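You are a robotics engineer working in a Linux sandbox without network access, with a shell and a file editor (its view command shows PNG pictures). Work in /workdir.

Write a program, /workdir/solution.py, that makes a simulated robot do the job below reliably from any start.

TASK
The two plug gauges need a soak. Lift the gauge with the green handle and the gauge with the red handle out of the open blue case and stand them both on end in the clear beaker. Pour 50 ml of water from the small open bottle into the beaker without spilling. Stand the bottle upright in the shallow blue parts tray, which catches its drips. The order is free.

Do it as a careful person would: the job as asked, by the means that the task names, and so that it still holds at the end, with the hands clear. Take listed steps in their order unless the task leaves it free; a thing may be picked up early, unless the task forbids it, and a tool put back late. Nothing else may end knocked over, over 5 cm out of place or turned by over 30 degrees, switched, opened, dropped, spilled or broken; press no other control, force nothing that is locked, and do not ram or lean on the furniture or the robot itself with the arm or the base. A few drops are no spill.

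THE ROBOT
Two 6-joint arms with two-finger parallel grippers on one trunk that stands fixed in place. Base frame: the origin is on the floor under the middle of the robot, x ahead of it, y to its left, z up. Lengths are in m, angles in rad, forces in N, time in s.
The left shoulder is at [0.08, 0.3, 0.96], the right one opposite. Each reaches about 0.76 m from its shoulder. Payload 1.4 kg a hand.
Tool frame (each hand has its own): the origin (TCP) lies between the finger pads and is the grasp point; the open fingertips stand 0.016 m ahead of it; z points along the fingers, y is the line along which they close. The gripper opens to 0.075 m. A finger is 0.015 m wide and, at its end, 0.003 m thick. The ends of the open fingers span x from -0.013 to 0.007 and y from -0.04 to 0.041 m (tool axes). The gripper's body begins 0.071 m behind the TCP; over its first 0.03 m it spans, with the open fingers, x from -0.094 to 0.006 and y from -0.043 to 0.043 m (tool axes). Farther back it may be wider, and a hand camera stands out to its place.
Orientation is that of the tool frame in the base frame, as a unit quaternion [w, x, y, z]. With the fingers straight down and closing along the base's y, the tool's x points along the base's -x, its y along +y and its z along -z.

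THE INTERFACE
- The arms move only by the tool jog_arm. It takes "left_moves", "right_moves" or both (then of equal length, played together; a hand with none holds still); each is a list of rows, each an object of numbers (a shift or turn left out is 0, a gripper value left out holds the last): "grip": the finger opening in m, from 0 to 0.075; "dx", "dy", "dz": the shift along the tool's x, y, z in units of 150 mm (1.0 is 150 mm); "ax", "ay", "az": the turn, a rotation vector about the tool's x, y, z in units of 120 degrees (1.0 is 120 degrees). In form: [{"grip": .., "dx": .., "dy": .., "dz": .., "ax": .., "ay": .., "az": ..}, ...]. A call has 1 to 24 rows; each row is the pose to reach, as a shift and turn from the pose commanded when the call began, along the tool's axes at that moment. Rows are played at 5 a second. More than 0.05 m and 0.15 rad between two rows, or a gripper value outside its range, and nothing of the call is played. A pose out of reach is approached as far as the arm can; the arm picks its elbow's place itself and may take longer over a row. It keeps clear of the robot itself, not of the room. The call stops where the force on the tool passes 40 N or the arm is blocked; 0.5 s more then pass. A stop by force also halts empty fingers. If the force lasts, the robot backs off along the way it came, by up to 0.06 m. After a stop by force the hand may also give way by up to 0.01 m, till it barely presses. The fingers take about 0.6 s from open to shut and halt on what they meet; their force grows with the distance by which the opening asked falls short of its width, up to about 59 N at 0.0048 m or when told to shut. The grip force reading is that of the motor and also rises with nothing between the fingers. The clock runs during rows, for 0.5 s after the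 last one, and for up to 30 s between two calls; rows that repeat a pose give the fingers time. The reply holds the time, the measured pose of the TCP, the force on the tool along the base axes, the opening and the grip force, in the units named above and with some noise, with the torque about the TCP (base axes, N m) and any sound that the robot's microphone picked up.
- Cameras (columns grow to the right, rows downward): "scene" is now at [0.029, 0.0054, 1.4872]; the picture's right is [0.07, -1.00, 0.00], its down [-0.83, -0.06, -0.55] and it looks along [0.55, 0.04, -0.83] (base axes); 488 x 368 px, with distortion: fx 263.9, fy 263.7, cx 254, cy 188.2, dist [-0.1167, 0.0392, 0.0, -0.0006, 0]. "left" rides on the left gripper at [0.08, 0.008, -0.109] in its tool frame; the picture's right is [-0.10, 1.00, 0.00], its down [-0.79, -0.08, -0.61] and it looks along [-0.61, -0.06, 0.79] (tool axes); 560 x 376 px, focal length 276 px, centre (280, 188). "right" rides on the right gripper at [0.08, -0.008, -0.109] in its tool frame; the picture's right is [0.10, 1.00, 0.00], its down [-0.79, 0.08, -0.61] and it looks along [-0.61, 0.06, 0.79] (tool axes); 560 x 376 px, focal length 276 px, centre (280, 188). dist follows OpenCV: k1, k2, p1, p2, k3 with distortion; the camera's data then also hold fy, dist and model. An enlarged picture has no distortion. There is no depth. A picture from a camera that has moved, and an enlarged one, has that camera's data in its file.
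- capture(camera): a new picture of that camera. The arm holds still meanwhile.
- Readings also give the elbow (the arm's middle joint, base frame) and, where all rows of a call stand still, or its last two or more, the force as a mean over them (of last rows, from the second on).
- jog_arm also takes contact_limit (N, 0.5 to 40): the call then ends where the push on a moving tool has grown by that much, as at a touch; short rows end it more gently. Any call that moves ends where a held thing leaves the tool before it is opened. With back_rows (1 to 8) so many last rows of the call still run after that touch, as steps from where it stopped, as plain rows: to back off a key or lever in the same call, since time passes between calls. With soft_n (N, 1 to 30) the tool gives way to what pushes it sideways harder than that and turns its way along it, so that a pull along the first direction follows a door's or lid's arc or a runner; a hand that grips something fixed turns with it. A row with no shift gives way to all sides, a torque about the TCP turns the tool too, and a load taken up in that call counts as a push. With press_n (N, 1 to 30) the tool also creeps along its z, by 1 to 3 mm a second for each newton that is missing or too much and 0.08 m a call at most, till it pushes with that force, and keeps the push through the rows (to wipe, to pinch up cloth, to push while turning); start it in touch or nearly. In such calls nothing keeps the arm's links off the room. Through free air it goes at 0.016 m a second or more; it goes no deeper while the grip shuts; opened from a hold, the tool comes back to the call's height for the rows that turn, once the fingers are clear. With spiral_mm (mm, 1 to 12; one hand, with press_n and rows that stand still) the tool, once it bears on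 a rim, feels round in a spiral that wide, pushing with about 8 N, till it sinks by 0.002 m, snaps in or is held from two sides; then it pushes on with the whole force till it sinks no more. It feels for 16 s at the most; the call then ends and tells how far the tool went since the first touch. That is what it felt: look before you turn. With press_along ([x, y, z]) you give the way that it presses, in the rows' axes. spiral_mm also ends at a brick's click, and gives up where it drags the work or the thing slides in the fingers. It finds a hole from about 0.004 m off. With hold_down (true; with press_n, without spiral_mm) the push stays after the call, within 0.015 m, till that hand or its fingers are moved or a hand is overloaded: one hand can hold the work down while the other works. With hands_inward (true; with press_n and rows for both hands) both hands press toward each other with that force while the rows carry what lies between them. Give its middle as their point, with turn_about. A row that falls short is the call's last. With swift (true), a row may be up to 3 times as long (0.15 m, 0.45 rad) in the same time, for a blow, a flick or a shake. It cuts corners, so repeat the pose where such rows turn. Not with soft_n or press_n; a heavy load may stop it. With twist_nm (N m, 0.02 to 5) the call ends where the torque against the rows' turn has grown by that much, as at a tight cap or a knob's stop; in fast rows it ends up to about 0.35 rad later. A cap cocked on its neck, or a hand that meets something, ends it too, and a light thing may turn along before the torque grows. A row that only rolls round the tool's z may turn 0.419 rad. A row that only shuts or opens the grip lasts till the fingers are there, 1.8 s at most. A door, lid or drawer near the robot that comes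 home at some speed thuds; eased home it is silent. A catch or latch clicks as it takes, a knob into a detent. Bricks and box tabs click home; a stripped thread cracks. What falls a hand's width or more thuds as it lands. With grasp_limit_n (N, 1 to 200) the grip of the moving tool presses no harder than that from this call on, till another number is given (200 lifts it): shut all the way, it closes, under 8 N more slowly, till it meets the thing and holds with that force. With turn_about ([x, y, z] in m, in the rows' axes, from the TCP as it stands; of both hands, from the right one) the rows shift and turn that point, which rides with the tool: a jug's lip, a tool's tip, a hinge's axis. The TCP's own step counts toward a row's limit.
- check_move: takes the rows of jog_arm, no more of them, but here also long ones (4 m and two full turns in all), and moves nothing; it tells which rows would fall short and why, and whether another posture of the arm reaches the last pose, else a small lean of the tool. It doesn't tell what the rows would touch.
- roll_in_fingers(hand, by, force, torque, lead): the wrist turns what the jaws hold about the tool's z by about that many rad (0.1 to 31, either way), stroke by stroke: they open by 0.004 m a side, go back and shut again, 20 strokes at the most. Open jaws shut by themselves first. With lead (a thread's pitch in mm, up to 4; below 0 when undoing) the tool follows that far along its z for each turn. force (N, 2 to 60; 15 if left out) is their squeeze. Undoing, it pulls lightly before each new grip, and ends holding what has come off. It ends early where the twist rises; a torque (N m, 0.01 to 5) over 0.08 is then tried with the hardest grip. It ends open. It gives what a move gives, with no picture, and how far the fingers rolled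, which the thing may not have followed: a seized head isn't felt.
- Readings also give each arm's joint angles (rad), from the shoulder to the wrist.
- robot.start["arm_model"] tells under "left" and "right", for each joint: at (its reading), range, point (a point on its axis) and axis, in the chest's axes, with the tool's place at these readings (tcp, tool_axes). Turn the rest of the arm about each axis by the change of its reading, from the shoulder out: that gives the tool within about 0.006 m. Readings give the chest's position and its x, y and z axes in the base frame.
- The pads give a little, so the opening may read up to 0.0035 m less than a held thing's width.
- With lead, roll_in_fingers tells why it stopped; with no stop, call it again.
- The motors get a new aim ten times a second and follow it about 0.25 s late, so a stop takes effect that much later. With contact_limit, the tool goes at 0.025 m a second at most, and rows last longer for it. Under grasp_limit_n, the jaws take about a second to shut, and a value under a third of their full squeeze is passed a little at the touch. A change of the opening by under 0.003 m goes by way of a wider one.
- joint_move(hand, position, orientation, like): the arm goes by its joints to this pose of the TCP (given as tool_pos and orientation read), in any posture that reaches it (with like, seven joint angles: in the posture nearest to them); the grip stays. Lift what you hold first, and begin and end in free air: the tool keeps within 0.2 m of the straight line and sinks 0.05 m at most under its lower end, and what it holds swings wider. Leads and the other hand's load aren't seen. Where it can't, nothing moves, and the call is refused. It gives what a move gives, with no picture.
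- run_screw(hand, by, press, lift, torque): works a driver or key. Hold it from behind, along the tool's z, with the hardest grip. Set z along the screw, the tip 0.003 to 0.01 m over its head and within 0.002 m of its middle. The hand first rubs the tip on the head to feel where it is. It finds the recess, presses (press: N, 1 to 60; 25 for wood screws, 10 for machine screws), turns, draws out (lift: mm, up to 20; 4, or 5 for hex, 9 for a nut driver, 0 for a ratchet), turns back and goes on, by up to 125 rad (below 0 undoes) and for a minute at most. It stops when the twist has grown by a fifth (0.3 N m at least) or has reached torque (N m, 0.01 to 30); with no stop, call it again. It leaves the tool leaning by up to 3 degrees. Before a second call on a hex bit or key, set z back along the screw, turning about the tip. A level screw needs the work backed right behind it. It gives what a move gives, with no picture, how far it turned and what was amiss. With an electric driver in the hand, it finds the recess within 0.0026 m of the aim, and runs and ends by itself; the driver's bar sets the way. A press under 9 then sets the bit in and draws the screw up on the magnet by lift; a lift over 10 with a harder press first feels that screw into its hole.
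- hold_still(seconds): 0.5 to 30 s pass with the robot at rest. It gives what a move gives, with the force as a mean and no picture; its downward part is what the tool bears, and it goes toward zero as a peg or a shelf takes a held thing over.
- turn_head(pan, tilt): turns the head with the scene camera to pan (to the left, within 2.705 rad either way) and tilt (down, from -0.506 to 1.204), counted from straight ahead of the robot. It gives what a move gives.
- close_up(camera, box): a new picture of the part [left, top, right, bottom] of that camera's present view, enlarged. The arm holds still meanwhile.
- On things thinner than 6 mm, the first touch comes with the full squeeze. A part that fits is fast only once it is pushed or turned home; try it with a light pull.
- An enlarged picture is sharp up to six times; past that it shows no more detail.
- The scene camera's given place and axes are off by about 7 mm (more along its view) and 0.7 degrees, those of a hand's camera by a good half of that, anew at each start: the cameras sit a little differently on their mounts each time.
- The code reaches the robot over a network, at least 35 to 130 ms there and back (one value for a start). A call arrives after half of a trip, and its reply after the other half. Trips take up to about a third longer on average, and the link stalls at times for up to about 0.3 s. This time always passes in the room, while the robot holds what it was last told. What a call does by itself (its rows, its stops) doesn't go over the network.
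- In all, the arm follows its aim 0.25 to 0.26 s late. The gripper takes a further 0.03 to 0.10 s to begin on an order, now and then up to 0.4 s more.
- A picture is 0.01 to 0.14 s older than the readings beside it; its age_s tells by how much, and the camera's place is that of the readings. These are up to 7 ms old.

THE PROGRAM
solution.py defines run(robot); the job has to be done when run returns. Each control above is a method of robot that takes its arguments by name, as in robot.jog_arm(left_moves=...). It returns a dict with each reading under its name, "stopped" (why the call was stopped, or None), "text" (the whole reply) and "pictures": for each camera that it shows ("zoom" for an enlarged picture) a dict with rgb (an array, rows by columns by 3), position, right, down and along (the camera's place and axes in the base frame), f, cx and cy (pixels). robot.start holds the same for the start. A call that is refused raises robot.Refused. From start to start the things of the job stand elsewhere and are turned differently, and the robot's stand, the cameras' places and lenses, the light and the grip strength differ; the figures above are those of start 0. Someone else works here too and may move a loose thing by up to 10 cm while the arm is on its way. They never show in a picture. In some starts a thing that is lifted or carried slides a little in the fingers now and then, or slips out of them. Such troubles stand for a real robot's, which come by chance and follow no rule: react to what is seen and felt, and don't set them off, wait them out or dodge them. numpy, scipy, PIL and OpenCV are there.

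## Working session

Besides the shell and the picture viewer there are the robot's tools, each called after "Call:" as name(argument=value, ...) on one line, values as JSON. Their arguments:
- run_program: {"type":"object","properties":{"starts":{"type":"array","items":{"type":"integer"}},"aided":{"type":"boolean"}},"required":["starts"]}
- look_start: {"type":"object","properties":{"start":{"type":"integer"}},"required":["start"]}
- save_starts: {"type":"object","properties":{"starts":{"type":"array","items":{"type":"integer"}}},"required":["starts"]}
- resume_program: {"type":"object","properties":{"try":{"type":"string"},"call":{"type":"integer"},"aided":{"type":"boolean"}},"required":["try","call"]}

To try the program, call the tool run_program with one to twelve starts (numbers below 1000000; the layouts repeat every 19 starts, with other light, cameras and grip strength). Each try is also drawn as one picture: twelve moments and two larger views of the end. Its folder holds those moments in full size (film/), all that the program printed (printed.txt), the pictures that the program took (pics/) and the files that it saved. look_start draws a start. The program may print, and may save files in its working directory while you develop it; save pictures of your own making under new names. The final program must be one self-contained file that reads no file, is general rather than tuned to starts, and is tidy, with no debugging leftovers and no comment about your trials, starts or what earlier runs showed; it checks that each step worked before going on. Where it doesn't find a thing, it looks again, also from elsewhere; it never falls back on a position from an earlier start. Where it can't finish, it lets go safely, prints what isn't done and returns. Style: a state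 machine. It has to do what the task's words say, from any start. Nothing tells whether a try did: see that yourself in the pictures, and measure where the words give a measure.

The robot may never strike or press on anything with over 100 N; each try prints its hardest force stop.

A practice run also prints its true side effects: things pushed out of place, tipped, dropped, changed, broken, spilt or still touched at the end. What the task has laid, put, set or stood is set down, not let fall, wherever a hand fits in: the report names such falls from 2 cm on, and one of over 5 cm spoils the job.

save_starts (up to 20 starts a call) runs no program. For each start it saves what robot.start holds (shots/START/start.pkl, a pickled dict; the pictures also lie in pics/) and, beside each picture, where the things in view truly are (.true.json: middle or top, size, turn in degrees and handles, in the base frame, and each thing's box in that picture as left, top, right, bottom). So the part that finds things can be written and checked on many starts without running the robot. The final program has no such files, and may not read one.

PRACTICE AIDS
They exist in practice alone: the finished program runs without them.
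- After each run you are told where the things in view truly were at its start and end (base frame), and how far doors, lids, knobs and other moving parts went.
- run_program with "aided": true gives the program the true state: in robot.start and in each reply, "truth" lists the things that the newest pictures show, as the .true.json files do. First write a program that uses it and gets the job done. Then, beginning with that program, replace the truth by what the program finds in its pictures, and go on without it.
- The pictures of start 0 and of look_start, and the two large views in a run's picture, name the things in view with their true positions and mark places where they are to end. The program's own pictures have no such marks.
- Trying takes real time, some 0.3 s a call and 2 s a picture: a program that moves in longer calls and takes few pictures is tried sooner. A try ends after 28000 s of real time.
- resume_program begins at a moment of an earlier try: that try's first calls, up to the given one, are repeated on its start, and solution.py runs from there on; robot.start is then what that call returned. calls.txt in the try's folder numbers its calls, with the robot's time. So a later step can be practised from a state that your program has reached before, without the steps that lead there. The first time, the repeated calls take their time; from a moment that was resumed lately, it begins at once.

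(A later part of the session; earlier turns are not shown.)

```bash
cd /workdir; cat src/p2_view.py src/p3_find.py
```

```text
# ------------------------------------------------------------------------------------------------------------ seeing

# Hue and its half width in degrees, and the least saturation.
COLOURS = {"label": (42, 17, 0.4), "faint label": (40, 22, 0.2), "red": (-5, 22, 0.27), "green": (143, 32, 0.27),
           "case": (216, 20, 0.3)}


def white_balanced(rgb):
    pixels = rgb[::4, ::4].reshape(-1, 3)
    most = pixels.max(axis=1)
    grey = pixels[(most > 60) & (most < 235) & (pixels.min(axis=1) > 0.7 * most)]
    return rgb if len(grey) < 300 else rgb / np.median(grey / grey.mean(axis=1, keepdims=True), axis=0)


class View:
    """One picture with the pose and the lens of its camera."""

    def __init__(self, picture):
        self.rgb = white_balanced(np.asarray(picture["rgb"], np.float32))
        self.size = np.array(self.rgb.shape[1::-1])
        axes = np.column_stack([picture["right"], picture["down"], picture["along"]])
        self.pose = Pose(np.array(picture["position"]), Rotation.from_matrix(axes).as_matrix())
        self.focal = np.array([picture["f"], picture.get("fy", picture["f"])], float)
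        self.centre = np.array([picture["cx"], picture["cy"]]) - 0.5
        self.dist = np.array(picture.get("dist", np.zeros(5)), float)

    def bend(self, flat):
        k1, k2, p1, p2, k3 = self.dist
        x, y = flat[..., 0], flat[..., 1]
        r2 = x * x + y * y
        scale = 1 + r2 * (k1 + r2 * (k2 + r2 * k3))
        return np.stack([x * scale + 2 * p1 * x * y + p2 * (r2 + 2 * x * x),
                         y * scale + 2 * p2 * x * y + p1 * (r2 + 2 * y * y)], axis=-1)

    def project(self, points):
        local = relative(points, self.pose)
        return self.bend(local[..., :2] / np.maximum(local[..., 2:], 1e-3)) * self.focal + self.centre

    def rays(self, pixels):
        """The directions of pixels, scaled to a depth of one."""
        bent = flat = (np.asarray(pixels, float) - self.centre) / self.focal
        for _ in range(8):
            flat = flat + bent - self.bend(flat)
        return np.concatenate([flat, np.ones_like(flat[..., :1])], axis=-1) @ self.pose.R.T

    def at_height(self, pixels, z):
        rays = self.rays(pixels)
        return self.pose.p + rays * (z - self.pose.p[2]) / rays[..., 2:]

    def shows(self, points, margin=0):
        pixels = self.project(points)
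        return ((pixels >= margin) & (pixels <= self.size - 1 - margin)).all(axis=-1)

    def pixel_size(self, point):
        return relative(point, self.pose)[2] / self.focal[0]

    def sample(self, image, points):
        return ndimage.map_coordinates(image, np.moveaxis(self.project(points)[..., ::-1], -1, 0), order=1, mode="nearest")

    def box_round(self, points):
        """The box for a close-up that shows all the points."""
        pixels = self.project(points)
        low, high = pixels.min(axis=0), pixels.max(axis=0)
        half = self.size / 2 * np.clip(((high - low) / self.size).max(), 1 / 6, 1)
        middle = np.clip((low + high) / 2, half, self.size - half)
        return [int(v) for v in (*(middle - half), *(middle + half))]

    def shade(self, blur=0.7):
        """The logarithm of the brightness, so that differences are contrasts."""
        return cv2.GaussianBlur(np.log(self.rgb.mean(axis=2) + 8), (0, 0), blur)

    def paint(self, colour):
        """How surely each pixel has one of the job's colours, from 0 to 1."""
        hue, sat, value = cv2.split(cv2.cvtColor(cv2.GaussianBlur(self.rgb, (0, 0), 0.6), cv2.COLOR_RGB2HSV))
        middle, width, least = COLOURS[colour]
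        off = np.abs((hue - middle + 180) % 360 - 180)
        return np.clip(np.minimum.reduce([(width - off) / 12, (sat - least) / 0.2, (value - 22) / 16]) + 0.5, 0, 1)


class Camera:
    """The head's camera, or that of an arm's hand."""

    def __init__(self, link, name, arm=None):
        self.link, self.name, self.arm = link, name, arm
        self.misfit = np.zeros(3)
        self.wide = None

    def view(self, picture):
        view = View(picture)
        if self.arm is not None:
            view.pose = composed(self.arm.pose, shifted(seen_from(self.arm.read_pose, view.pose), self.misfit))
        return view

    def look(self):
        self.wide = self.view(self.link.call("capture", camera=self.name)["pictures"][self.name])
        return self.wide

    def close_up(self, points):
        """An enlarged picture of some points; the camera must not have moved since its last look."""
        return self.view(self.link.call("close_up", camera=self.name, box=self.wide.box_round(points))["pictures"]["zoom"])


Fit = namedtuple("Fit", "pose share")


def blobs(mask, close=1):
    """The pixels of each patch of a mask, largest first."""
    labels, count = ndimage.label(cv2.morphologyEx(mask.astype(np.uint8), cv2.MORPH_CLOSE, np.ones((close, close))))
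    patches = ndimage.value_indices(labels, ignore_value=0).values()
    return sorted((np.column_stack(p[::-1]).astype(np.float32) for p in patches if len(p[0]) > 12), key=len, reverse=True)


def traced(view, pose, loop, count=80):
    """Evenly spread points of a model's closed loop, with their outward normals in the picture."""
    loop = np.r_[loop, loop[:1]]
    pixels = view.project(placed(loop, pose))
    sides = np.diff(pixels, axis=0)
    run = np.r_[0, np.cumsum(np.linalg.norm(sides, axis=1))]
    marks = (np.arange(count) + 0.5) / count * run[-1]
    normals = sides[np.searchsorted(run, marks) - 1] @ [[0, -1], [1, 0]]
    normals *= math.copysign(1, cv2.contourArea(pixels.astype(np.float32), oriented=True))
    points = np.column_stack([np.interp(marks, run, c) for c in loop.T])
    return np.c_[points, normals / np.linalg.norm(normals, axis=1, keepdims=True)]


def silhouette(*parts):
    """The outline of convex parts."""
    def outline(view, pose):
        hulls = [cv2.convexHull(view.project(placed(part, pose)).astype(np.float32), returnPoints=False) for part in parts]
        return np.concatenate([traced(view, pose, part[hull.ravel()]) for part, hull in zip(parts, hulls)])
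    return outline


def fit_outline(view, image, outline, pose, spread, reaches, least=0.25):
    """Move a model from `pose` till its outline lies where the image falls off by at least `least`.

    `spread` is how far it may shift along and turn about its own axes, `reaches` are the search widths in pixels, and
    the result's share is the part of the outline that was met.
    """
    spread, change, share = np.array(spread, float), np.zeros(6), 0.0

    def moved(c):
        return Pose(pose.p + pose.R @ (c * spread)[:3], pose.R @ turn((c * spread)[3:]))

    for reach in reaches:
        points, normals = np.hsplit(outline(view, moved(change)), [3])
        pixels = view.project(placed(points, moved(change)))
        steps = np.arange(-reach - 3, reach + 3.1, 0.25)
        strips = pixels[:, None] + normals[:, None] * steps[:, None]
        values = ndimage.map_coordinates(image, [strips[..., 1], strips[..., 0]], order=1, mode="nearest")
        fall = -14 * ndimage.gaussian_filter1d(values, 4, axis=1, order=1, mode="nearest")
        fall[:, np.abs(steps) > reach] = 0
        best = np.argmax(fall * (1 - 0.4 * np.abs(steps) / reach), axis=1)
        peak = np.maximum(fall - 0.6 * fall[np.arange(len(best)), best, None], 0) * (np.abs(steps - steps[best, None]) < 2.5)
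        offset = peak @ steps / np.maximum(peak.sum(axis=1), 1e-9)
        met = (fall.max(axis=1) > least) & view.shows(placed(points, moved(change)), 2)
        if met.sum() < 10:
            return Fit(moved(change), 0.0)
        edges, scale = pixels + normals * offset[:, None], max(reach / 4, 0.5)

        def misses(c):
            return ((view.project(placed(points[met], moved(c))) - edges[met]) * normals[met]).sum(axis=1)

        change = least_squares(lambda c: np.r_[misses(c) / scale, c], change, loss="cauchy", max_nfev=15).x
        share = (np.abs(misses(change)) < 2 * scale).sum() / len(points)
    return Fit(moved(change), share)


# ------------------------------------------------------------------------------------------------------------ things

def corners(size, pose=Pose(np.zeros(3), np.eye(3))):
    return placed(np.array(list(itertools.product((-0.5, 0.5), repeat=3))) * size, pose)


def standing(point, yaw=0.0, z=BENCH_Z):
    return Pose(np.array([point[0], point[1], z]), turn_about(UP, yaw))


def on_bench(points):
    (x0, x1), (y0, y1) = WORK_AREA
    return (x0 < points[..., 0]) & (points[..., 0] < x1) & (y0 < points[..., 1]) & (points[..., 1] < y1)


def flat_box(view, pixels, z):
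    """Middle, length, width and heading of a patch that lies level at a height."""
    points = view.at_height(cv2.convexHull(pixels)[:, 0], z)
    (x, y), (a, b), angle = cv2.minAreaRect(points[:, :2].astype(np.float32))
    return np.array([x, y, z]), max(a, b), min(a, b), angle + (90 if a < b else 0)


def best_of(fits, least):
    """The pose of the best fit, or None if even that is poor."""
    best = max(fits, key=lambda fit: fit.share, default=None)
    return best.pose if best is not None and best.share >= least else None


# Models. The bottle, the beaker, the tray and the case have their origin in the middle of their foot, with z up; the
# case's x points to its hinge. A gauge has its origin in the middle of its handle, with x toward the steel end.
TRAY = corners(TRAY_SIZE) + [0, 0, TRAY_SIZE[2] / 2]
CASE_BOX = Pose(np.array([0, 0, CASE_SIZE[2] / 2]), np.eye(3))
CASE_LID = Pose(np.array([0.087, 0, 0.091]), turn_about([0, 1, 0], LID_OPEN - 90))
HANDLE = np.array([(end * HANDLE_LENGTH / 2, y, z) for end in (-1, 1) for y, z, _ in circle(HANDLE_FLATS / 3 ** 0.5, 0, 6)])


def find_tray(view, case):
    red, green, blue = cv2.split(np.log(cv2.GaussianBlur(view.rgb, (0, 0), 0.6) + 8))
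    light = green - np.median(green)
    tint = np.clip(np.minimum.reduce([(green - red) / 0.12 - 0.35, (blue - green) / 0.05 + 2.5, light / 0.3 + 1]), 0, 1)
    fits = []
    for patch in blobs(tint > 0.5, 3):
        middle, length, width, yaw = flat_box(view, patch, BENCH_Z + TRAY_SIZE[2] / 2)
        if on_bench(middle) and 0.1 < length < 0.2 and 0.07 < width < 0.15 and flat_distance(middle, case.p) > 0.1:
            fits += [fit_outline(view, tint, silhouette(TRAY), standing(middle, yaw + extra), (0.02, 0.02, 0, 0, 0, 0.3), (6, 3))
                     for extra in (0, 90)]
    return best_of(fits, 0.55)


def find_case(view):
    paint, outline = view.paint("case"), silhouette(corners(CASE_SIZE, CASE_BOX), corners(LID_SIZE, CASE_LID))
    for patch in blobs(paint > 0.5, 3)[:3]:
        middle = view.at_height(patch.mean(axis=0), BENCH_Z + 0.05)
        if on_bench(middle) and len(patch) * view.pixel_size(middle) ** 2 > 0.012:
            guesses = [standing(middle - 0.04 * level(yaw), yaw) for yaw in range(0, 360, 30)]
            return best_of((fit_outline(view, paint, outline, guess, (0.03, 0.03, 0, 0, 0, 0.3), (12, 6, 3))
                            for guess in guesses), 0.4)
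    return None


def label_outline(view, pose):
    """The outline of the side of the bottle's label that faces the camera."""
    eye = relative(view.pose.p, pose)
    half = math.degrees(math.acos(min(BOTTLE_RADIUS / math.hypot(*eye[:2]), 0.9)))
    arc = np.array([BOTTLE_RADIUS * level(heading_of(eye) + a) for a in np.linspace(-half, half, 25)])
    return traced(view, pose, np.r_[arc + LABEL_SPAN[0] * UP, arc[::-1] + LABEL_SPAN[1] * UP])


def spot_bottles(view):
    """Places where a label's colour shows in a wide view."""
    patches = blobs(view.paint("faint label") > 0.5, 5)
    places = [(view.at_height(p.mean(axis=0), BENCH_Z + np.mean(LABEL_SPAN)), len(p)) for p in patches]
    return [standing(p + 0.01 * unit(p * [1, 1, 0])) for p, area in places if on_bench(p) and area * view.pixel_size(p) ** 2 > 2e-4]


def fit_standing_bottle(view, guess):
    return fit_outline(view, view.paint("label"), label_outline, guess, (0.02, 0.02, 0, 0, 0, 0), (24, 12, 6, 3))


def aimed_at(view, pose, point, patch):
    """A pose swung about the camera till a point of the model shows in the middle of a patch."""
    low, high = patch.min(axis=0), patch.max(axis=0)
    swing = turn_between(placed(point, pose) - view.pose.p, view.rays((low + high) / 2))
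    return Pose(view.pose.p + swing @ (pose.p - view.pose.p), swing @ pose.R)


def fit_near_bottle(view, guess, within):
    """The bottle in a hand's view, where its label shows within some distance of the guess."""
    paint, middle = view.paint("label"), np.array([0, 0, np.mean(LABEL_SPAN)])
    size = view.pixel_size(placed(middle, guess))
    guesses = [aimed_at(view, guess, middle, patch) for patch in blobs(paint > 0.5, 5) if len(patch) * size ** 2 > 4e-4]
    return best_of((fit_outline(view, paint, label_outline, g, (0.02, 0.02, 0.02, 0.05, 0.05, 0), (16, 10, 6, 3))
                    for g in guesses if np.linalg.norm(g.p - guess.p) < within), 0.45)


def fit_held_bottle(view, guess):
    paint = view.paint("label")
    return max((fit_outline(view, paint, label_outline, shifted(guess, slid * guess.R[:, 2]), (0.006, 0.006, 0.012, 0.08, 0.08, 0),
                            (20, 10, 5, 3)) for slid in (0, -0.012)), key=lambda fit: fit.share)


def steel_first(view, pose):
    """A gauge's pose with x toward the end where the shiny steel shows."""
    shade = view.shade()
    strip = np.array([[(HANDLE_LENGTH / 2 + x, y, 0) for y in np.linspace(-0.007, 0.007, 15)] for x in np.linspace(0.007, 0.019, 7)])
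    ways = [pose, Pose(pose.p, pose.R @ turn_about(UP, 180))]
    return max(ways, key=lambda way: np.median(np.abs(np.diff(view.sample(shade, placed(strip, way)), 2)).mean(axis=1)))


def spot_gauges(view, colour):
    """Poses of the patches that could be a gauge's handle lying down."""
    boxes = [flat_box(view, patch, BENCH_Z + 0.01) for patch in blobs(view.paint(colour) > 0.5, 2)]
    return [Pose(middle, turn_about(UP, yaw)) for middle, length, width, yaw in boxes
            if on_bench(middle) and 0.025 < length < 0.085 and width < 0.032]


def fit_lying_gauge(view, colour, guess):
    return fit_outline(view, view.paint(colour), silhouette(HANDLE), guess, (0.01, 0.01, 0.003, 0, 0, 0.1), (12, 6, 3, 3))


def rings(*bands, arc=180):
    """The outline of dark level bands, within some degrees of their side that is far from the camera."""
    def outline(view, pose):
        marks = np.concatenate([traced(view, pose, circle(radius, height, 120), 60) * [1, 1, 1, side, side]
                                for inner, outer, height in bands for radius, side in ((inner, -1), (outer, 1))])
        away = unit(-relative(view.pose.p, pose)[:2])
        return marks[marks[:, :2] @ away >= np.hypot(*marks[:, :2].T) * math.cos(math.radians(arc))]
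    return outline


def ring_scores(view, band, places):
    """How well a dark band shows where `places` puts the points of a beaker, for each of its many choices."""
    inner, outer, height = band
    shade = view.shade(0.5)
    width = 2 * int(0.005 / view.pixel_size(np.median(places(np.zeros((1, 3))), axis=0)[0])) + 3
    dark = np.minimum(cv2.morphologyEx(shade, cv2.MORPH_BLACKHAT, np.ones((width, width))), 0.25)
    on, *off = (view.sample(dark, places(circle((inner + outer) / 2 + beside, height, 18))).mean(axis=1) for beside in (0, -0.007, 0.007))
    return on - np.mean(off, axis=0)


def spot_beakers(view):
    """The likeliest places of the beaker in a wide view: it shows as a dark ring in its foot and a dark rim."""
    grid = np.stack(np.meshgrid(*(np.arange(*span, 0.003) for span in WORK_AREA), [BENCH_Z]), axis=-1).reshape(-1, 3)
    scores = ring_scores(view, FOOT_RING, lambda points: grid[:, None] + points)
    grid, scores = grid[np.argsort(scores)[-1500:]], np.sort(scores)[-1500:]
    scores += ring_scores(view, RIM, lambda points: grid[:, None] + points)
    places = []
    for place in grid[np.argsort(-scores)]:
        if len(places) < 3 and all(flat_distance(place, other) > 0.03 for other in places):
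            places.append(place)
    return [standing(place) for place in places]


def fit_rim(view, guess):
    return fit_outline(view, -view.shade(), rings(RIM), guess, (0.01, 0.01, 0, 0, 0, 0), (14, 7, 3, 2), 0.12)


def refraction(view, beaker):
    """How far the beaker's foot ring seems to shift, away from the camera, for each ml of water."""
    sight = unit(beaker.p - view.pose.p)
    sine = math.hypot(*sight[:2])
    slope = math.tan(math.asin(sine)) - math.tan(math.asin(sine / WATER_INDEX))
    return unit(sight * [1, 1, 0]) * slope * 1e-6 / (math.pi * BEAKER_BORE ** 2)


def fit_foot_ring(view, guess):
    """The foot ring as it seems to lie, without its near side, which water may hide."""
    return fit_outline(view, -view.shade(), rings(FOOT_RING, arc=125), guess, (0.004, 0.004, 0, 0, 0, 0), (9, 5, 3, 3), 0.08)


def spot_near_beaker(view, guess):
    """The guess swung about a hand's camera till the beaker's foot ring meets the picture's."""
    angles = np.radians(np.arange(-11, 11.1, 0.25))
    swings = Rotation.from_rotvec([view.pose.R @ (a, b, 0) for a in angles for b in angles]).as_matrix()
    scores = ring_scores(view, FOOT_RING, lambda points: view.pose.p + (placed(points, guess) - view.pose.p) @ swings.transpose(0, 2, 1))
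    swing = swings[np.argmax(scores)]
    return Pose(view.pose.p + swing @ (guess.p - view.pose.p), swing @ guess.R)


def fit_near_beaker(view, guess):
    """The dry beaker in a hand's view. Seen flatly through the glass, its foot ring seems a little smaller."""
    scale = min(1 - 0.0026 * (angle_between(view.pose.p - guess.p, guess.R[:, 2]) - 43), 1)
    band = np.multiply(FOOT_RING, scale)
    return fit_outline(view, -view.shade(1.0), rings(band), guess, (0.015, 0.015, 0.015, 0.05, 0.05, 0), (10, 6, 4, 4), 0.08)


def fit_near_gauge(view, colour, guess, within):
    """A lying gauge in a hand's view, where its handle shows within some distance of the guess."""
    paint, size, fits = view.paint(colour), view.pixel_size(guess.p), []
    for patch in blobs(paint > 0.5, 3):
        middle, length, width, yaw = flat_box(view, patch, guess.p[2])
        if 2e-4 < len(patch) * size ** 2 < 2e-3 and flat_distance(middle, guess.p) < within:
            yaw += 180 * (level(yaw) @ guess.R[:, 0] < 0)
            pose = aimed_at(view, Pose(guess.p, turn_about(UP, yaw)), np.zeros(3), patch)
            fits.append(fit_outline(view, paint, silhouette(HANDLE), pose, (0.015, 0.015, 0.015, 0.2, 0.04, 0.1), (14, 8, 4, 3)))
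    return best_of(fits, 0.6)


def fit_fingertips(view, tool, gap):
    """The tool's pose as the fingertips show it against a light ground."""
    tips = [np.array([(x, side * (gap / 2 + y), z) for z, edge, thick in FINGER[:4] for x in (edge, FINGER_BACK) for y in (0, thick)])
            for side in (-1, 1)]

    def outline(view, pose):
        marks = silhouette(*tips)(view, pose)
        return marks[marks[:, 2] > FINGER[3, 0] + 0.002]
    shade = view.shade()
    guesses = [shifted(tool, tool.R @ (x, y, 0)) for x in (-0.006, 0, 0.006) for y in (-0.005, 0, 0.005)]
    return max((fit_outline(view, -shade, outline, guess, (0.005, 0.005, 0.005, 0, 0, 0), (10, 6, 3, 2), 0.15) for guess in guesses),
               key=lambda fit: fit.share)


def fit_held_gauge(view, colour, guess):
    paint = view.paint(colour)
    return max((fit_outline(view, paint, silhouette(HANDLE), shifted(guess, slid * guess.R[:, 0]),
                            (0.006, 0.003, 0.002, 0, 0.02, 0.06), (16, 8, 4, 3)) for slid in (0, 0.008)), key=lambda fit: fit.share)


def find_standing_gauge(view, colour, beaker):
    """The pose of a gauge that stands on the beaker's floor, if its handle shows there."""
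    paint = cv2.GaussianBlur(view.paint(colour), (0, 0), 0.003 / view.pixel_size(beaker.p))
    feet = np.concatenate([circle(radius, BEAKER_FLOOR + 0.002, 1 + int(radius / 0.0005)) for radius in np.arange(0, 0.029, 0.004)])
    tops = np.r_[circle(BEAKER_BORE - 0.007, 0, 48), circle(0.016, 0, 24), circle(0.006, 0, 8)]
    feet, tops = np.repeat(feet, len(tops), axis=0), np.tile(tops, (len(feet), 1))
    tops[:, 2] = feet[:, 2] + np.sqrt(GAUGE_LENGTH ** 2 - ((tops - feet)[:, :2] ** 2).sum(axis=1))
    down = (feet - tops) / GAUGE_LENGTH
    on, off = (view.sample(paint, beaker.p + tops[:, None] + down[:, None] * np.array(marks)[:, None]).mean(axis=1)
               for marks in (np.linspace(0.002, HANDLE_LENGTH - 0.002, 8), [-0.011, HANDLE_LENGTH + 0.011]))
    best = np.argmax(on - 0.4 * off - 2 * (BEAKER_BORE - np.hypot(*tops[:, :2].T)))
    if on[best] - 0.4 * off[best] < 0.45:
        return None
    return Pose(beaker.p + tops[best] + down[best] * HANDLE_LENGTH / 2, turn_between([1, 0, 0], down[best]))
```

```bash
cd /workdir; cat src/p4_plan.py src/dev.py; cat tools/lib.py; cat runs/008_start0/calls.txt | cut -c1-200
```

```text
# ------------------------------------------------------------------------------------------------------------- plans

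BOTTLE = np.concatenate([circle(radius, z, 12) for radius, z in
                         [(BOTTLE_RADIUS, z) for z in np.linspace(0, 0.1, 9)] + [(0.019, 0.112), (0.014, 0.123), (0.012, 0.14)]])
GAUGE = np.array([(x, y, z) for x in np.linspace(0, GAUGE_LENGTH, 11) - HANDLE_LENGTH / 2
                  for y, z, _ in circle(0.0072 if x < HANDLE_LENGTH / 2 else STEEL_RADIUS, 0, 6)])
GAUGE_FOOT = np.array([GAUGE_LENGTH - HANDLE_LENGTH / 2, 0, 0])
CARRY_Z, HOVER = BENCH_Z + 0.135, 0.035
BOTTLE_GAP, SEARCH_GAP, PICK_GAP, RELEASE_GAP = 0.047, 0.045, 0.029, 0.021


class Layout:
    """Where the things stand on the bench; None for one that is not there."""

    def __init__(self):
        self.case = self.tray = self.bottle = self.beaker = None

    def obstacles(self, *without):
        found = Obstacles()
        if "bench" not in without:
            found.add_box(standing((1.3, 0), z=BENCH_Z - 0.1), (2, 3, 0.2))
        found.add_box(standing((1.3, WORK_AREA[1][1] + 0.5)), (2, 1, 0.22))
        if self.case is not None:
            found.add_box(composed(self.case, CASE_LID), LID_SIZE)
            for middle, size in CASE_WALLS:
                found.add_box(composed(self.case, Pose(np.array(middle), np.eye(3))), size)
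        if self.tray is not None and "tray" not in without:
            found.add_box(shifted(self.tray, TRAY_SIZE[2] / 2 * UP), TRAY_SIZE)
        if self.bottle is not None and "bottle" not in without:
            found.add_cylinder(self.bottle.p, BOTTLE_RADIUS, BOTTLE_HEIGHT)
        if self.beaker is not None and "beaker" not in without:
            found.add_cylinder(self.beaker.p, BEAKER_RADIUS + 0.002, BEAKER_HEIGHT)
        return found

    def support_z(self, point):
        """The height of what a thing at this place lies on."""
        for thing, size, floor in ((self.case, CASE_SIZE, CASE_FLOOR), (self.tray, TRAY_SIZE, TRAY_FLOOR)):
            if thing is not None and (np.abs(relative(point, thing)[:2]) < np.array(size[:2]) / 2).all():
                return BENCH_Z + floor
        return BENCH_Z


def least_room(obstacles, body, *poses):
    return obstacles.clearance(np.concatenate([placed(body, pose) for pose in poses]))


def best_reachable(arm, options):
    """Of options (score, poses, plan), the plan with the best score whose poses the arm reaches; None if there is none."""
    ranked = sorted(options, key=lambda option: -option[0])
    return next((plan for score, poses, plan in ranked if arm.reaches(*poses)), None)


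def sight_room(eye, target, points):
    """How far a body stays from a line of sight; negative if it is in the way."""
    across = (points - eye) @ turn_between(UP, target - eye)[:, :2]
    return -cv2.pointPolygonTest(cv2.convexHull(1000 * across.astype(np.float32)), (0, 0), True) / 1000


def plan_bottle_grip(arm, layout):
    """Poses to see the bottle from above, to see it from close by, and to grip it."""
    obstacles, body, options = layout.obstacles("bottle"), gripper_points(WIDE_OPEN), []
    for pitch, swing in itertools.product((26, 32, 38), range(-70, 71, 10)):
        heading = arm.bearing(layout.bottle.p) + swing
        R, back = pointing(heading, pitch), -level(heading)
        grip = Pose(layout.bottle.p + 0.083 * UP + 0.005 * R[:, 2], R)
        near = shifted(grip, 0.065 * back + 0.012 * UP)
        high = Pose(grip.p + 0.11 * back + 0.12 * UP, pointing(heading, pitch + 10))
        room = least_room(obstacles, body, near, shifted(grip, 0.03 * back), grip)
        if room > 0.004:
            score = min(room, 0.025) - 1e-4 * abs(swing) - 4e-4 * abs(pitch - 32)
            options.append((score, (high, near, grip, shifted(grip, 0.14 * UP)), (high, near, grip)))
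    return best_reachable(arm, options)


def upright_axes(held, heading):
    """Tool axes along a heading that hold the bottle upright."""
    R = pointing(heading, 30)
    return turn_between(R @ held.R[:, 2], UP) @ R


def bottle_at(held, foot, heading):
    R = upright_axes(held, heading)
    return Pose(foot - R @ held.p, R)


def plan_bottle_stand(arm, layout, held, place, eye):
    """The heading to set the bottle down with, so that the hand hides little of the place."""
    obstacles, body, options = layout.obstacles(), gripper_points(WIDE_OPEN), []
    for heading in arm.bearing(place) + np.arange(-70, 71, 10):
        down = bottle_at(held, place, heading)
        high, away = shifted(down, (CARRY_Z - place[2]) * UP), shifted(down, 0.02 * UP - 0.055 * level(heading))
        room = least_room(obstacles, body, down, away)
        if room > 0.002:
            score = min(room, 0.02) + 0.1 * min(sight_room(eye, place, placed(body, high)), 0.06) - 2e-5 * abs(heading + 20)
            options.append((score, (high, down, away), heading))
    return best_reachable(arm, options)


class PourPath:
    """Tool poses that tip the bottle toward a heading with its lip over the beaker."""

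    TILTS = np.array([0, 20, 40, 55, 70, 80, 90, 105])

    def __init__(self, held, beaker, toward, skew):
        self.held, self.beaker, self.toward, self.heading = held, beaker, toward, toward + skew
        self.body = np.r_[gripper_points(BOTTLE_GAP), placed(BOTTLE, held)]
        self.lifts = []
        for tilt in self.TILTS:
            points = placed(self.body, self.at(tilt, 0)) - beaker.p
            over = np.hypot(*points[:, :2].T) < BEAKER_RADIUS + 0.014
            self.lifts.append(BEAKER_HEIGHT - points[over, 2].min() + (0.012 if tilt > 55 else 0.028))

    def at(self, tilt, lift=None):
        lift = np.interp(tilt, self.TILTS, self.lifts) if lift is None else lift
        upright, way = upright_axes(self.held, self.heading), level(self.toward)
        lip = placed(BOTTLE_HEIGHT * UP, self.held) + MOUTH_RADIUS * way @ upright
        R = turn_about(level(self.toward + 90), tilt) @ upright
        return Pose(self.beaker.p + (BEAKER_HEIGHT + lift) * UP - 0.006 * way - R @ lip, R)

    def between(self, first, last):
        return [self.at(tilt) for tilt in np.linspace(first, last, 2 + int(abs(last - first) / 4))[1:]]


def plan_pour(arm, layout, held, eye):
    """A way to pour that keeps clear of things and lets the head camera see the beaker's foot."""
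    obstacles, options = layout.obstacles("beaker"), []
    for toward, skew in itertools.product(range(-170, -59, 10), (45, 60, 75)):
        path = PourPath(held, layout.beaker, toward, skew)
        poses = [path.at(tilt) for tilt in (0, 30, 55, 80, 97)]
        room = least_room(obstacles, path.body, *poses)
        sight = min(sight_room(eye, layout.beaker.p + 0.025 * level(0), placed(path.body, pose)) for pose in poses[3:])
        if room > 0.01:
            options.append((min(room, 0.03) + 2 * min(sight, 0.015) - 5e-5 * abs(toward + 130) - 2e-4 * abs(skew - 60), poses, path))
    return best_reachable(arm, options)


def over_gauge(heading, slant, lean, side):
    """Tool axes for a lying gauge: the fingers slant toward its steel end, and side 1 has the camera at that end."""
    along = level(heading)
    R = pointing(heading, 90 - slant) @ turn_about(UP, 180 * (side > 0))
    return turn_about(along, lean) @ R


def gauge_grip(layout, gauge, style):
    """The pose in which the fingertips rest on the support beside a lying gauge."""
    place, slant, lean, side = style
    R = over_gauge(heading_of(gauge.R[:, 0]), slant, lean, side)
    point = placed([place, 0, 0], gauge)
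    return Pose(standing(point, z=layout.support_z(point)).p - R @ [FINGER[0, 1], 0, FINGER[0, 0]], R)


END_STYLES = [(0.005 - HANDLE_LENGTH / 2, 28, lean, 1) for lean in (0, -8, 8, -15, 15)]
MIDDLE_STYLES = list(itertools.product((0.005, 0.02), (0, -12, 12), (0, -8, 8, -16, 16, -24, 24), (1, -1)))


def grip_options(layout, gauge, styles):
    obstacles, options = layout.obstacles("bench"), []
    body, open_body = gripper_points(PICK_GAP), gripper_points(SEARCH_GAP)
    for style in styles:
        grip = gauge_grip(layout, gauge, style)
        hover = shifted(grip, HOVER * UP)
        room = min(least_room(obstacles, body, grip), least_room(obstacles, open_body, hover))
        if room > 0.001:
            options.append((min(room, 0.012) - 3e-4 * abs(style[2]) - 1e-4 * abs(style[1]), (hover, grip), style))
    return options


def plan_turning_places(arm, layout, view):
    """Poses on plain, free bench in which a gauge can be gripped by the end of its handle, best first."""
    shade = view.shade(1.0)
    rough = np.hypot(*np.gradient(shade))
    light = np.median(view.sample(shade, circle(0.06) + layout.beaker.p))
    obstacles, places = layout.obstacles("bench"), []
    for x, y in itertools.product(np.arange(0.38, 0.57, 0.02), np.arange(-0.48, 0.0, 0.03)):
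        patch = np.concatenate([circle(radius, BENCH_Z, 24) for radius in (0.01, 0.025, 0.04, 0.055)]) + [x, y, 0]
        if view.shows(patch).all() and np.sort(view.sample(rough, patch))[-4] < 0.07 and view.sample(shade, patch).min() > light - 0.7:
            if obstacles.clearance(patch + 0.01 * UP) > 0.02:
                places += [(math.hypot(x - 0.44, y + 0.28) + 1e-3 * abs(heading - 100), standing((x, y), heading, BENCH_Z + 0.007))
                           for heading in (80, 100, 120)]
    for _, gauge in sorted(places, key=lambda place: place[0]):
        if best_reachable(arm, grip_options(layout, gauge, END_STYLES[:1])):
            yield gauge


def plan_beaker_sight(arm, layout):
    """A pose like that of standing a gauge, from which the hand's camera sees the beaker's foot."""
    obstacles, body, options = layout.obstacles(), gripper_points(RELEASE_GAP), []
    for swing, pitch, back in itertools.product((-20, 0, 20), range(35, 56, 5), np.arange(0.05, 0.16, 0.02)):
        heading = arm.bearing(layout.beaker.p) + swing
        pose = Pose(layout.beaker.p + 0.135 * UP - back * level(heading), pointing(heading, pitch))
        sight = layout.beaker.p - 0.027 * level(heading) - placed([0.08, 0, -0.109], pose)
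        if angle_between(sight, level(heading)) < pitch - 9 and least_room(obstacles, body, pose) > 0.02:
            options.append((-back - 5e-4 * abs(swing) - 1e-3 * abs(pitch - 45), [pose], pose))
    return best_reachable(arm, options)


def room_in_beaker(beaker, points):
    """The least distance of points that are meant to be in or over the beaker from its wall."""
    inside = BEAKER_BORE - np.hypot(*(points - beaker.p)[:, :2].T)
    return np.maximum(inside, 0.8 * (points[:, 2] - beaker.p[2] - BEAKER_HEIGHT)).min()


def plan_gauge_stand(arm, layout, held, standing_gauges):
    """The tool pose in which the held gauge's steel end is just over the beaker's floor."""
    beaker, obstacles, options = layout.beaker, layout.obstacles("beaker"), []
    body, fingers = gripper_points(RELEASE_GAP), gripper_points(RELEASE_GAP - 0.002)
    inner = np.r_[fingers[fingers[:, 2] > -0.06], placed(GAUGE, held)]
    others = [KDTree(placed(np.outer(np.linspace(-HANDLE_LENGTH / 2, GAUGE_FOOT[0], 30), [1, 0, 0]), g)) for g in standing_gauges]
    for swing, pitch in itertools.product(range(-45, 46, 15), range(26, 48, 3)):
        heading = arm.bearing(beaker.p) + swing
        R = pointing(heading, pitch)
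        lean = angle_between(R @ held.R[:, 0], -UP)
        if lean > 22:
            continue
        height = BEAKER_FLOOR + 0.005 - (R @ placed(GAUGE_FOOT, held))[2]
        choices = []
        for ahead, aside in itertools.product(np.arange(-0.006, 0.02, 0.002), np.arange(-0.009, 0.01, 0.003)):
            pose = Pose(beaker.p + ahead * level(heading) + aside * level(heading + 90) + height * UP, R)
            points = placed(inner, pose)
            room = min([room_in_beaker(beaker, points)] + [other.query(points)[0].min() - 0.005 for other in others])
            choices.append((room + (0 if others else 0.5 * aside), room, pose))
        score, room, pose = max(choices, key=lambda choice: choice[0])
        around = least_room(obstacles, body, pose)
        if room > 0 and around > 0.004:
            score += 0.4 * min(around, 0.016) + (-2e-5 * abs(swing) if others else 6e-5 * swing) - 1e-4 * max(lean - 12, 0)
            for flatter in (0, 12):
                R, foot = pointing(heading, pitch - flatter), placed(GAUGE_FOOT, held)
                high = Pose(beaker.p + (BEAKER_HEIGHT + 0.018) * UP - R @ foot, R)
                options.append((score - 1e-5 * flatter, (high, pose), (high, pose, room)))
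    return best_reachable(arm, options)


# ---- development only
import pickle, time, traceback, functools
np.set_printoptions(precision=4,suppress=True,linewidth=200)
SHOTS=[]; TR={}; LOG=open('log.txt','w'); JOB=[None]
mm=lambda v:np.round(np.array(v,float)*1000,1)
def note(*a): print(f'[{len(SHOTS)} {JOB[0].link.readings["t"]:.0f}s]',*a,file=LOG,flush=True)
_call=Link.call
def call(self,name,**k):
    r=_call(self,name,**k)
    for t in r.get('truth',[]): TR[t['name']]=t
    if name in('capture','close_up'):
        pic=dict(list(r['pictures'].values())[0]); pic['rgb']=cv2.imencode('.png',pic['rgb'][...,::-1])[1].tobytes()
        j=JOB[0]; arm={'left':j.left,'right':j.right}.get(k['camera'])
        SHOTS.append(dict(tag=STATE[0],cam=k['camera'],zoom=name=='close_up',pic=pic,truth={t['name']:t for t in r.get('truth',[])},read={a:b for a,b in self.readings.items() if a not in('pictures','truth','text','arm_model')},
            misfit=arm and arm.camera.misfit.copy(),error=arm and tuple(arm.error),hb=j.held_bottle and tuple(j.held_bottle),hg=j.held_gauge and tuple(j.held_gauge),ml=j.ml,colour=j.colour,lay={a:b and tuple(b) for a,b in vars(j.layout).items()}))
    elif 'sound' in r['text'].lower() and name!='x':
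        note('SOUND',[l for l in r['text'].split('\n') if 'sound' in l.lower()])
    return r
Link.call=call
STATE=['']
def wrap(owner,name,after):
    f=getattr(owner,name) if owner else globals()[name]
    @functools.wraps(f)
    def g(*a,**k):
        r=f(*a,**k)
        try:
            t=after(r,*a,**k)
            if t is not None: note(name,t)
        except Exception as e: note(name,'note failed',repr(e))
        return r
    setattr(owner,name,g) if owner else globals().__setitem__(name,g)
def state(name):
    f=getattr(Job,name)
    def g(self):
        STATE[0]=name; note('==',name,self.task)
        try: return f(self)
        except Setback as e: note('SETBACK',e); raise
    setattr(Job,name,g)
for n in 'get_ready survey recover finish grip_bottle pour stand_bottle sight_beaker seek_gauge grip_gauge lay_gauge stand_gauge'.split(): state(n)
def hp(R): return f"{heading_of(R[:,2]):.0f}/{-math.degrees(math.asin(R[2,2])):.0f}"
def tc(n): return np.array(TR[n]['centre']) if n in TR else np.full(3,np.nan)
def scene_off(): return np.r_[(JOB[0].layout.beaker.p-tc('sample beaker'))[:2],0]
def tr(n): t=TR.get(n); return t and f"true tilt {t['tilt']} foot {t['foot_top_z'][0]}"
wrap(None,'fit_fingertips',lambda r,v,tool,gap:f'{mm(relative(r.pose.p,tool))} {r.share:.2f}')
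wrap(None,'fit_rim',lambda r,*a:f'{r.pose.p[:2]} {r.share:.2f}' if r.share<0.6 else None)
wrap(None,'fit_standing_bottle',lambda r,*a:f'{r.pose.p[:2]} {r.share:.2f}' if r.share<0.55 else None)
wrap(None,'fit_near_bottle',lambda r,v,g,w:f'{r and mm(placed(.07*UP,r)-placed(.07*UP,g))} {r and r.R[:,2]}')
wrap(None,'fit_held_bottle',lambda r,v,g:f'{mm((placed(.07*UP,r.pose)-placed(.07*UP,g))@JOB[0].left.pose.R)} {angle_between(r.pose.R[:,2],g.R[:,2]):.1f}deg {r.share:.2f} est-true {mm(placed(.07*UP,r.pose)-tc("small water bottle")-scene_off())} tilt {angle_between(r.pose.R[:,2],UP):.1f} {tr("small water bottle")}')
wrap(None,'fit_near_beaker',lambda r,v,g:f'{r.share:.2f} el {90-angle_between(v.pose.p-g.p,g.R[:,2]):.0f}')
wrap(Arm,'learn_error',lambda r,a,*x:f'{a.side} {mm(a.error.p)} {np.degrees(turn_vector(a.error.R)).round(1)} scene off {mm(scene_off())}')
wrap(None,'fit_foot_ring',lambda r,v,g:f'{mm(r.pose.p-JOB[0].layout.beaker.p)[:2]} {r.share:.2f} ml before {JOB[0].ml:.1f}'+(f' tilt {angle_between(composed(JOB[0].left.pose,JOB[0].held_bottle).R[:,2],UP):.1f}' if JOB[0].held_bottle else ''))
wrap(None,'plan_pour',lambda r,*a:r and f'{r.toward} {r.heading-r.toward} {mm(r.lifts)}')
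wrap(None,'plan_bottle_grip',lambda r,*a:r and hp(r[2].R))
wrap(None,'plan_beaker_sight',lambda r,*a:r and hp(r.R))
wrap(None,'plan_gauge_stand',lambda r,a,lay,*x:r and f'{hp(r[1].R)} room {mm(r[2])} off {mm((r[1].p-lay.beaker.p)@turn_about(UP,heading_of(r[1].R[:,2])))}')
wrap(None,'fit_near_gauge',lambda r,v,c,g,w:f'{r and mm(r.p-g.p)} {r and round(heading_of(r.R[:,0]),1)}')
wrap(None,'fit_held_gauge',lambda r,v,c,g:f'{mm((r.pose.p-g.p)@g.R)} {angle_between(r.pose.R[:,0],g.R[:,0]):.1f}deg {r.share:.2f} end {mm(relative(placed([-.028,0,0],r.pose),JOB[0].right.pose))} slant {math.degrees(math.asin(r.pose.R[:,0]@JOB[0].right.pose.R[:,2])):.0f} est-true {mm(placed([.012,0,0],r.pose)-tc(c+" plug gauge")-scene_off())} lean {angle_between(r.pose.R[:,0],-UP):.0f} {tr(c+" plug gauge")}')
wrap(None,'find_standing_gauge',lambda r,v,c,b:r and f'{c} foot {mm(placed(GAUGE_FOOT,r)-b.p)} top {mm(placed([-.028,0,0],r)-b.p)} lean {angle_between(r.R[:,0],-UP):.0f} est-true {mm(placed([.012,0,0],r)-tc(c+" plug gauge")-scene_off())} {tr(c+" plug gauge")}')
wrap(Arm,'lower_till_touch',lambda r,a,*x:f'{r} at {a.pose.p} pressing {mm(a.pose.p-a.goal.p)}')
wrap(Arm,'set_gap',lambda r,a,*x,**k:f'{a.side} {a.gap} short {mm(a.pose.p-a.goal.p)}')
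wrap(Job,'inspect_beaker',lambda r,j:f'ml {j.ml:.1f} '+' '.join(f'{n} {p and p.p[:2].round(3)}' for n,p in vars(j.layout).items()))
def run(robot):
    j=JOB[0]=Job(robot)
    for t in robot.start.get('truth',[]): TR[t['name']]=t
    try:
        DEV(j); j.run()
    except Exception: traceback.print_exc(file=LOG); print('CRASH'); 
    finally: pickle.dump(SHOTS,open('shots.pkl','wb')); LOG.flush()
def DEV(j): pass
import sys,glob,pickle,json,os,time
def _load(*parts):
    src=''.join(open(f'/workdir/src/{p}.py').read() for p in parts)
    exec(compile(src,'parts','exec'),globals())
_load(*[os.path.basename(f)[:-3] for f in sorted(glob.glob('/workdir/src/p[0-9]_*.py'))])
np.set_printoptions(precision=4,suppress=True,linewidth=200)
def start_shot(k):
    s=pickle.load(open(f'/workdir/shots/{k}/start.pkl','rb'))
    t=json.load(open(glob.glob(f'/workdir/shots/{k}/pics/*scene*.true.json')[0]))
    return s,{x['name']:x for x in t['things']}
def shots(run):
    S=pickle.load(open(glob.glob(f'/workdir/runs/{run}/shots.pkl')[0],'rb')); T={}
    for s in S:
        T.update(s['truth']); s['all']=dict(T)
        if isinstance(s['pic']['rgb'],bytes): s['pic']['rgb']=cv2.imdecode(np.frombuffer(s['pic']['rgb'],np.uint8),1)[...,::-1]
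    return S
def foot(T,n): return np.array([*T[n]['centre'][:2],0.88])
def tool_of(s):
    r=s['read']; c=s['cam']; w,x,y,z=r[c+'_orientation']
    return Pose(np.array(r[c+'_tool_pos']),Rotation.from_quat([x,y,z,w]).as_matrix())
def draw(view,pts,col=(0,255,255),img=None,sc=1):
    if img is None: img=cv2.resize(np.clip(view.rgb[...,::-1],0,255).astype(np.uint8),None,fx=sc,fy=sc,interpolation=cv2.INTER_CUBIC).copy()
    for u,v in view.project(np.reshape(pts,(-1,3))):
        if abs(u)<5000 and abs(v)<5000: cv2.circle(img,(int(((u+.5)*sc-.5)*16),int(((v+.5)*sc-.5)*16)),12,col,-1,cv2.LINE_AA,4)
    return img
def mont(out,ims,cols,sc=1):
    ims=[cv2.resize(a,None,fx=sc,fy=sc,interpolation=cv2.INTER_AREA) for a in ims]
    H=max(a.shape[0] for a in ims);W=max(a.shape[1] for a in ims)
    M=np.zeros((-(-len(ims)//cols)*H,cols*W,3),np.uint8)
    for i,a in enumerate(ims): M[i//cols*H:i//cols*H+a.shape[0],i%cols*W:i%cols*W+a.shape[1]]=a if a.ndim==3 else a[...,None]
    cv2.imwrite(out,M)
def edges_of(view,image,outline,pose,reach,least):
    points,normals=np.hsplit(outline(view,pose),[3]); W=placed(points,pose); px=view.project(W)
    st=np.arange(-reach-3,reach+3.1,.25); s=px[:,None]+normals[:,None]*st[:,None]
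    val=ndimage.map_coordinates(image,[s[...,1],s[...,0]],order=1,mode='nearest')
    f=-14*ndimage.gaussian_filter1d(val,4,axis=1,order=1,mode='nearest'); f[:,abs(st)>reach]=0
    b=np.argmax(f*(1-.4*abs(st)/reach),1); ok=(f.max(1)>least)&view.shows(W,2)
    return W[ok],normals[ok],(px+normals*st[b][:,None])[ok]
def beaker_axis(T):
    b=T['sample beaker']; return foot(T,'sample beaker')-0.002*level(b['yaw']+180)
def pnp(view,T,init=None,use='KBTCG'):
    import copy
    r,g,b=cv2.split(np.log(cv2.GaussianBlur(view.rgb,(0,0),.6)+8)); tint=np.clip(np.minimum((g-r)/.12-.35,(b-g)/.05+2.5),0,1)
    C=foot(T,'red plug gauge')+[.028,0,0] if 'blue gauge case' not in T else foot(T,'blue gauge case')
    M=[]
    if 'K' in use: M+=[(-view.shade(),rings(FOOT_RING),standing(beaker_axis(T)),.1)]
    if 'B' in use: M+=[(view.paint('label'),label_outline,standing(foot(T,'small water bottle')),.3)]
    if 'T' in use and 'blue parts tray' in T: M+=[(tint,silhouette(TRAY),standing(foot(T,'blue parts tray'),T['blue parts tray']['yaw']),.3)]
    if 'C' in use: M+=[(view.paint('case'),silhouette(corners(CASE_SIZE,CASE_BOX)),standing(C),.3)]
    if 'G' in use: M+=[(view.paint(c),silhouette(HANDLE),Pose(np.array(T[c+' plug gauge']['centre'])+[0,.012,0],turn_about(UP,-90)),.3) for c in('red','green')]
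    M=[m for m in M if relative(m[2].p,view.pose)[2]>0.08]
    v=copy.copy(view); p0=view.pose; x=np.zeros(6) if init is None else np.r_[0,0,0,init]
    def setp(x): v.pose=Pose(p0.p+x[:3],turn(x[3:])@p0.R)
    for reach in (14,8,5,3,2):
        setp(x); E=[edges_of(v,im,o,p,reach,l) for im,o,p,l in M]; W,N,P=(np.concatenate(e) for e in zip(*E))
        def res(x): setp(x); return np.r_[((v.project(W)-P)*N).sum(1)/max(reach/4,.7),x[:3]/.02]
        x=least_squares(res,x,loss='cauchy',x_scale=.01).x
    r=res(x); return v,x,(abs(r)<2).sum(),np.concatenate([placed(o(v,p)[:,:3],p) for im,o,p,l in M])
class FakeRobot:
    Refused=RuntimeError
    def __init__(s,start): s.start=start
def fake(k):
    s,T=start_shot(k); link=Link(FakeRobot(s)); lay=Layout()
    if k==3: T['blue parts tray']['yaw']=T['blue parts tray']['yaw']
    lay.case=standing(foot(T,'red plug gauge')+[.028,0,0]); lay.beaker=standing(foot(T,'sample beaker')); lay.bottle=standing(foot(T,'small water bottle')); lay.tray=standing(foot(T,'blue parts tray'),T['blue parts tray']['yaw'])
    return s,T,Arm(link,'left'),Arm(link,'right'),lay
def hp(R): return f"{heading_of(R[:,2]):.0f}/{-math.degrees(math.asin(R[2,2])):.0f}"
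1 2.4 s jog_arm
2 2.5 s capture
3 5.8 s jog_arm
4 5.8 s capture
5 9.7 s jog_arm
6 12.6 s jog_arm
7 13.8 s turn_head
8 13.9 s capture
9 16.7 s close_up
10 16.9 s close_up
11 17.1 s capture
12 17.3 s close_up
13 22.6 s jog_arm
14 22.9 s capture
15 25.7 s close_up
16 25.9 s close_up
17 27.2 s jog_arm
18 27.3 s capture
19 27.6 s close_up
20 32.6 s jog_arm
21 36.7 s jog_arm
22 36.8 s capture
23 39.1 s close_up
24 39.4 s close_up
25 39.6 s capture
26 41.4 s jog_arm
27 42.2 s jog_arm
28 43.0 s jog_arm
29 43.2 s capture
30 44.1 s jog_arm
31 44.9 s jog_arm
32 45.7 s jog_arm
33 45.8 s capture
34 47.8 s jog_arm
35 50.0 s jog_arm
36 50.1 s capture
37 51.8 s jog_arm
38 51.9 s capture
39 53.6 s jog_arm
40 54.4 s jog_arm
41 54.5 s capture
42 58.3 s jog_arm
43 58.4 s capture
44 58.7 s capture
45 61.3 s close_up
46 62.5 s hold_still
47 63.7 s hold_still
48 64.8 s hold_still
49 65.9 s hold_still
50 67.0 s hold_still
```

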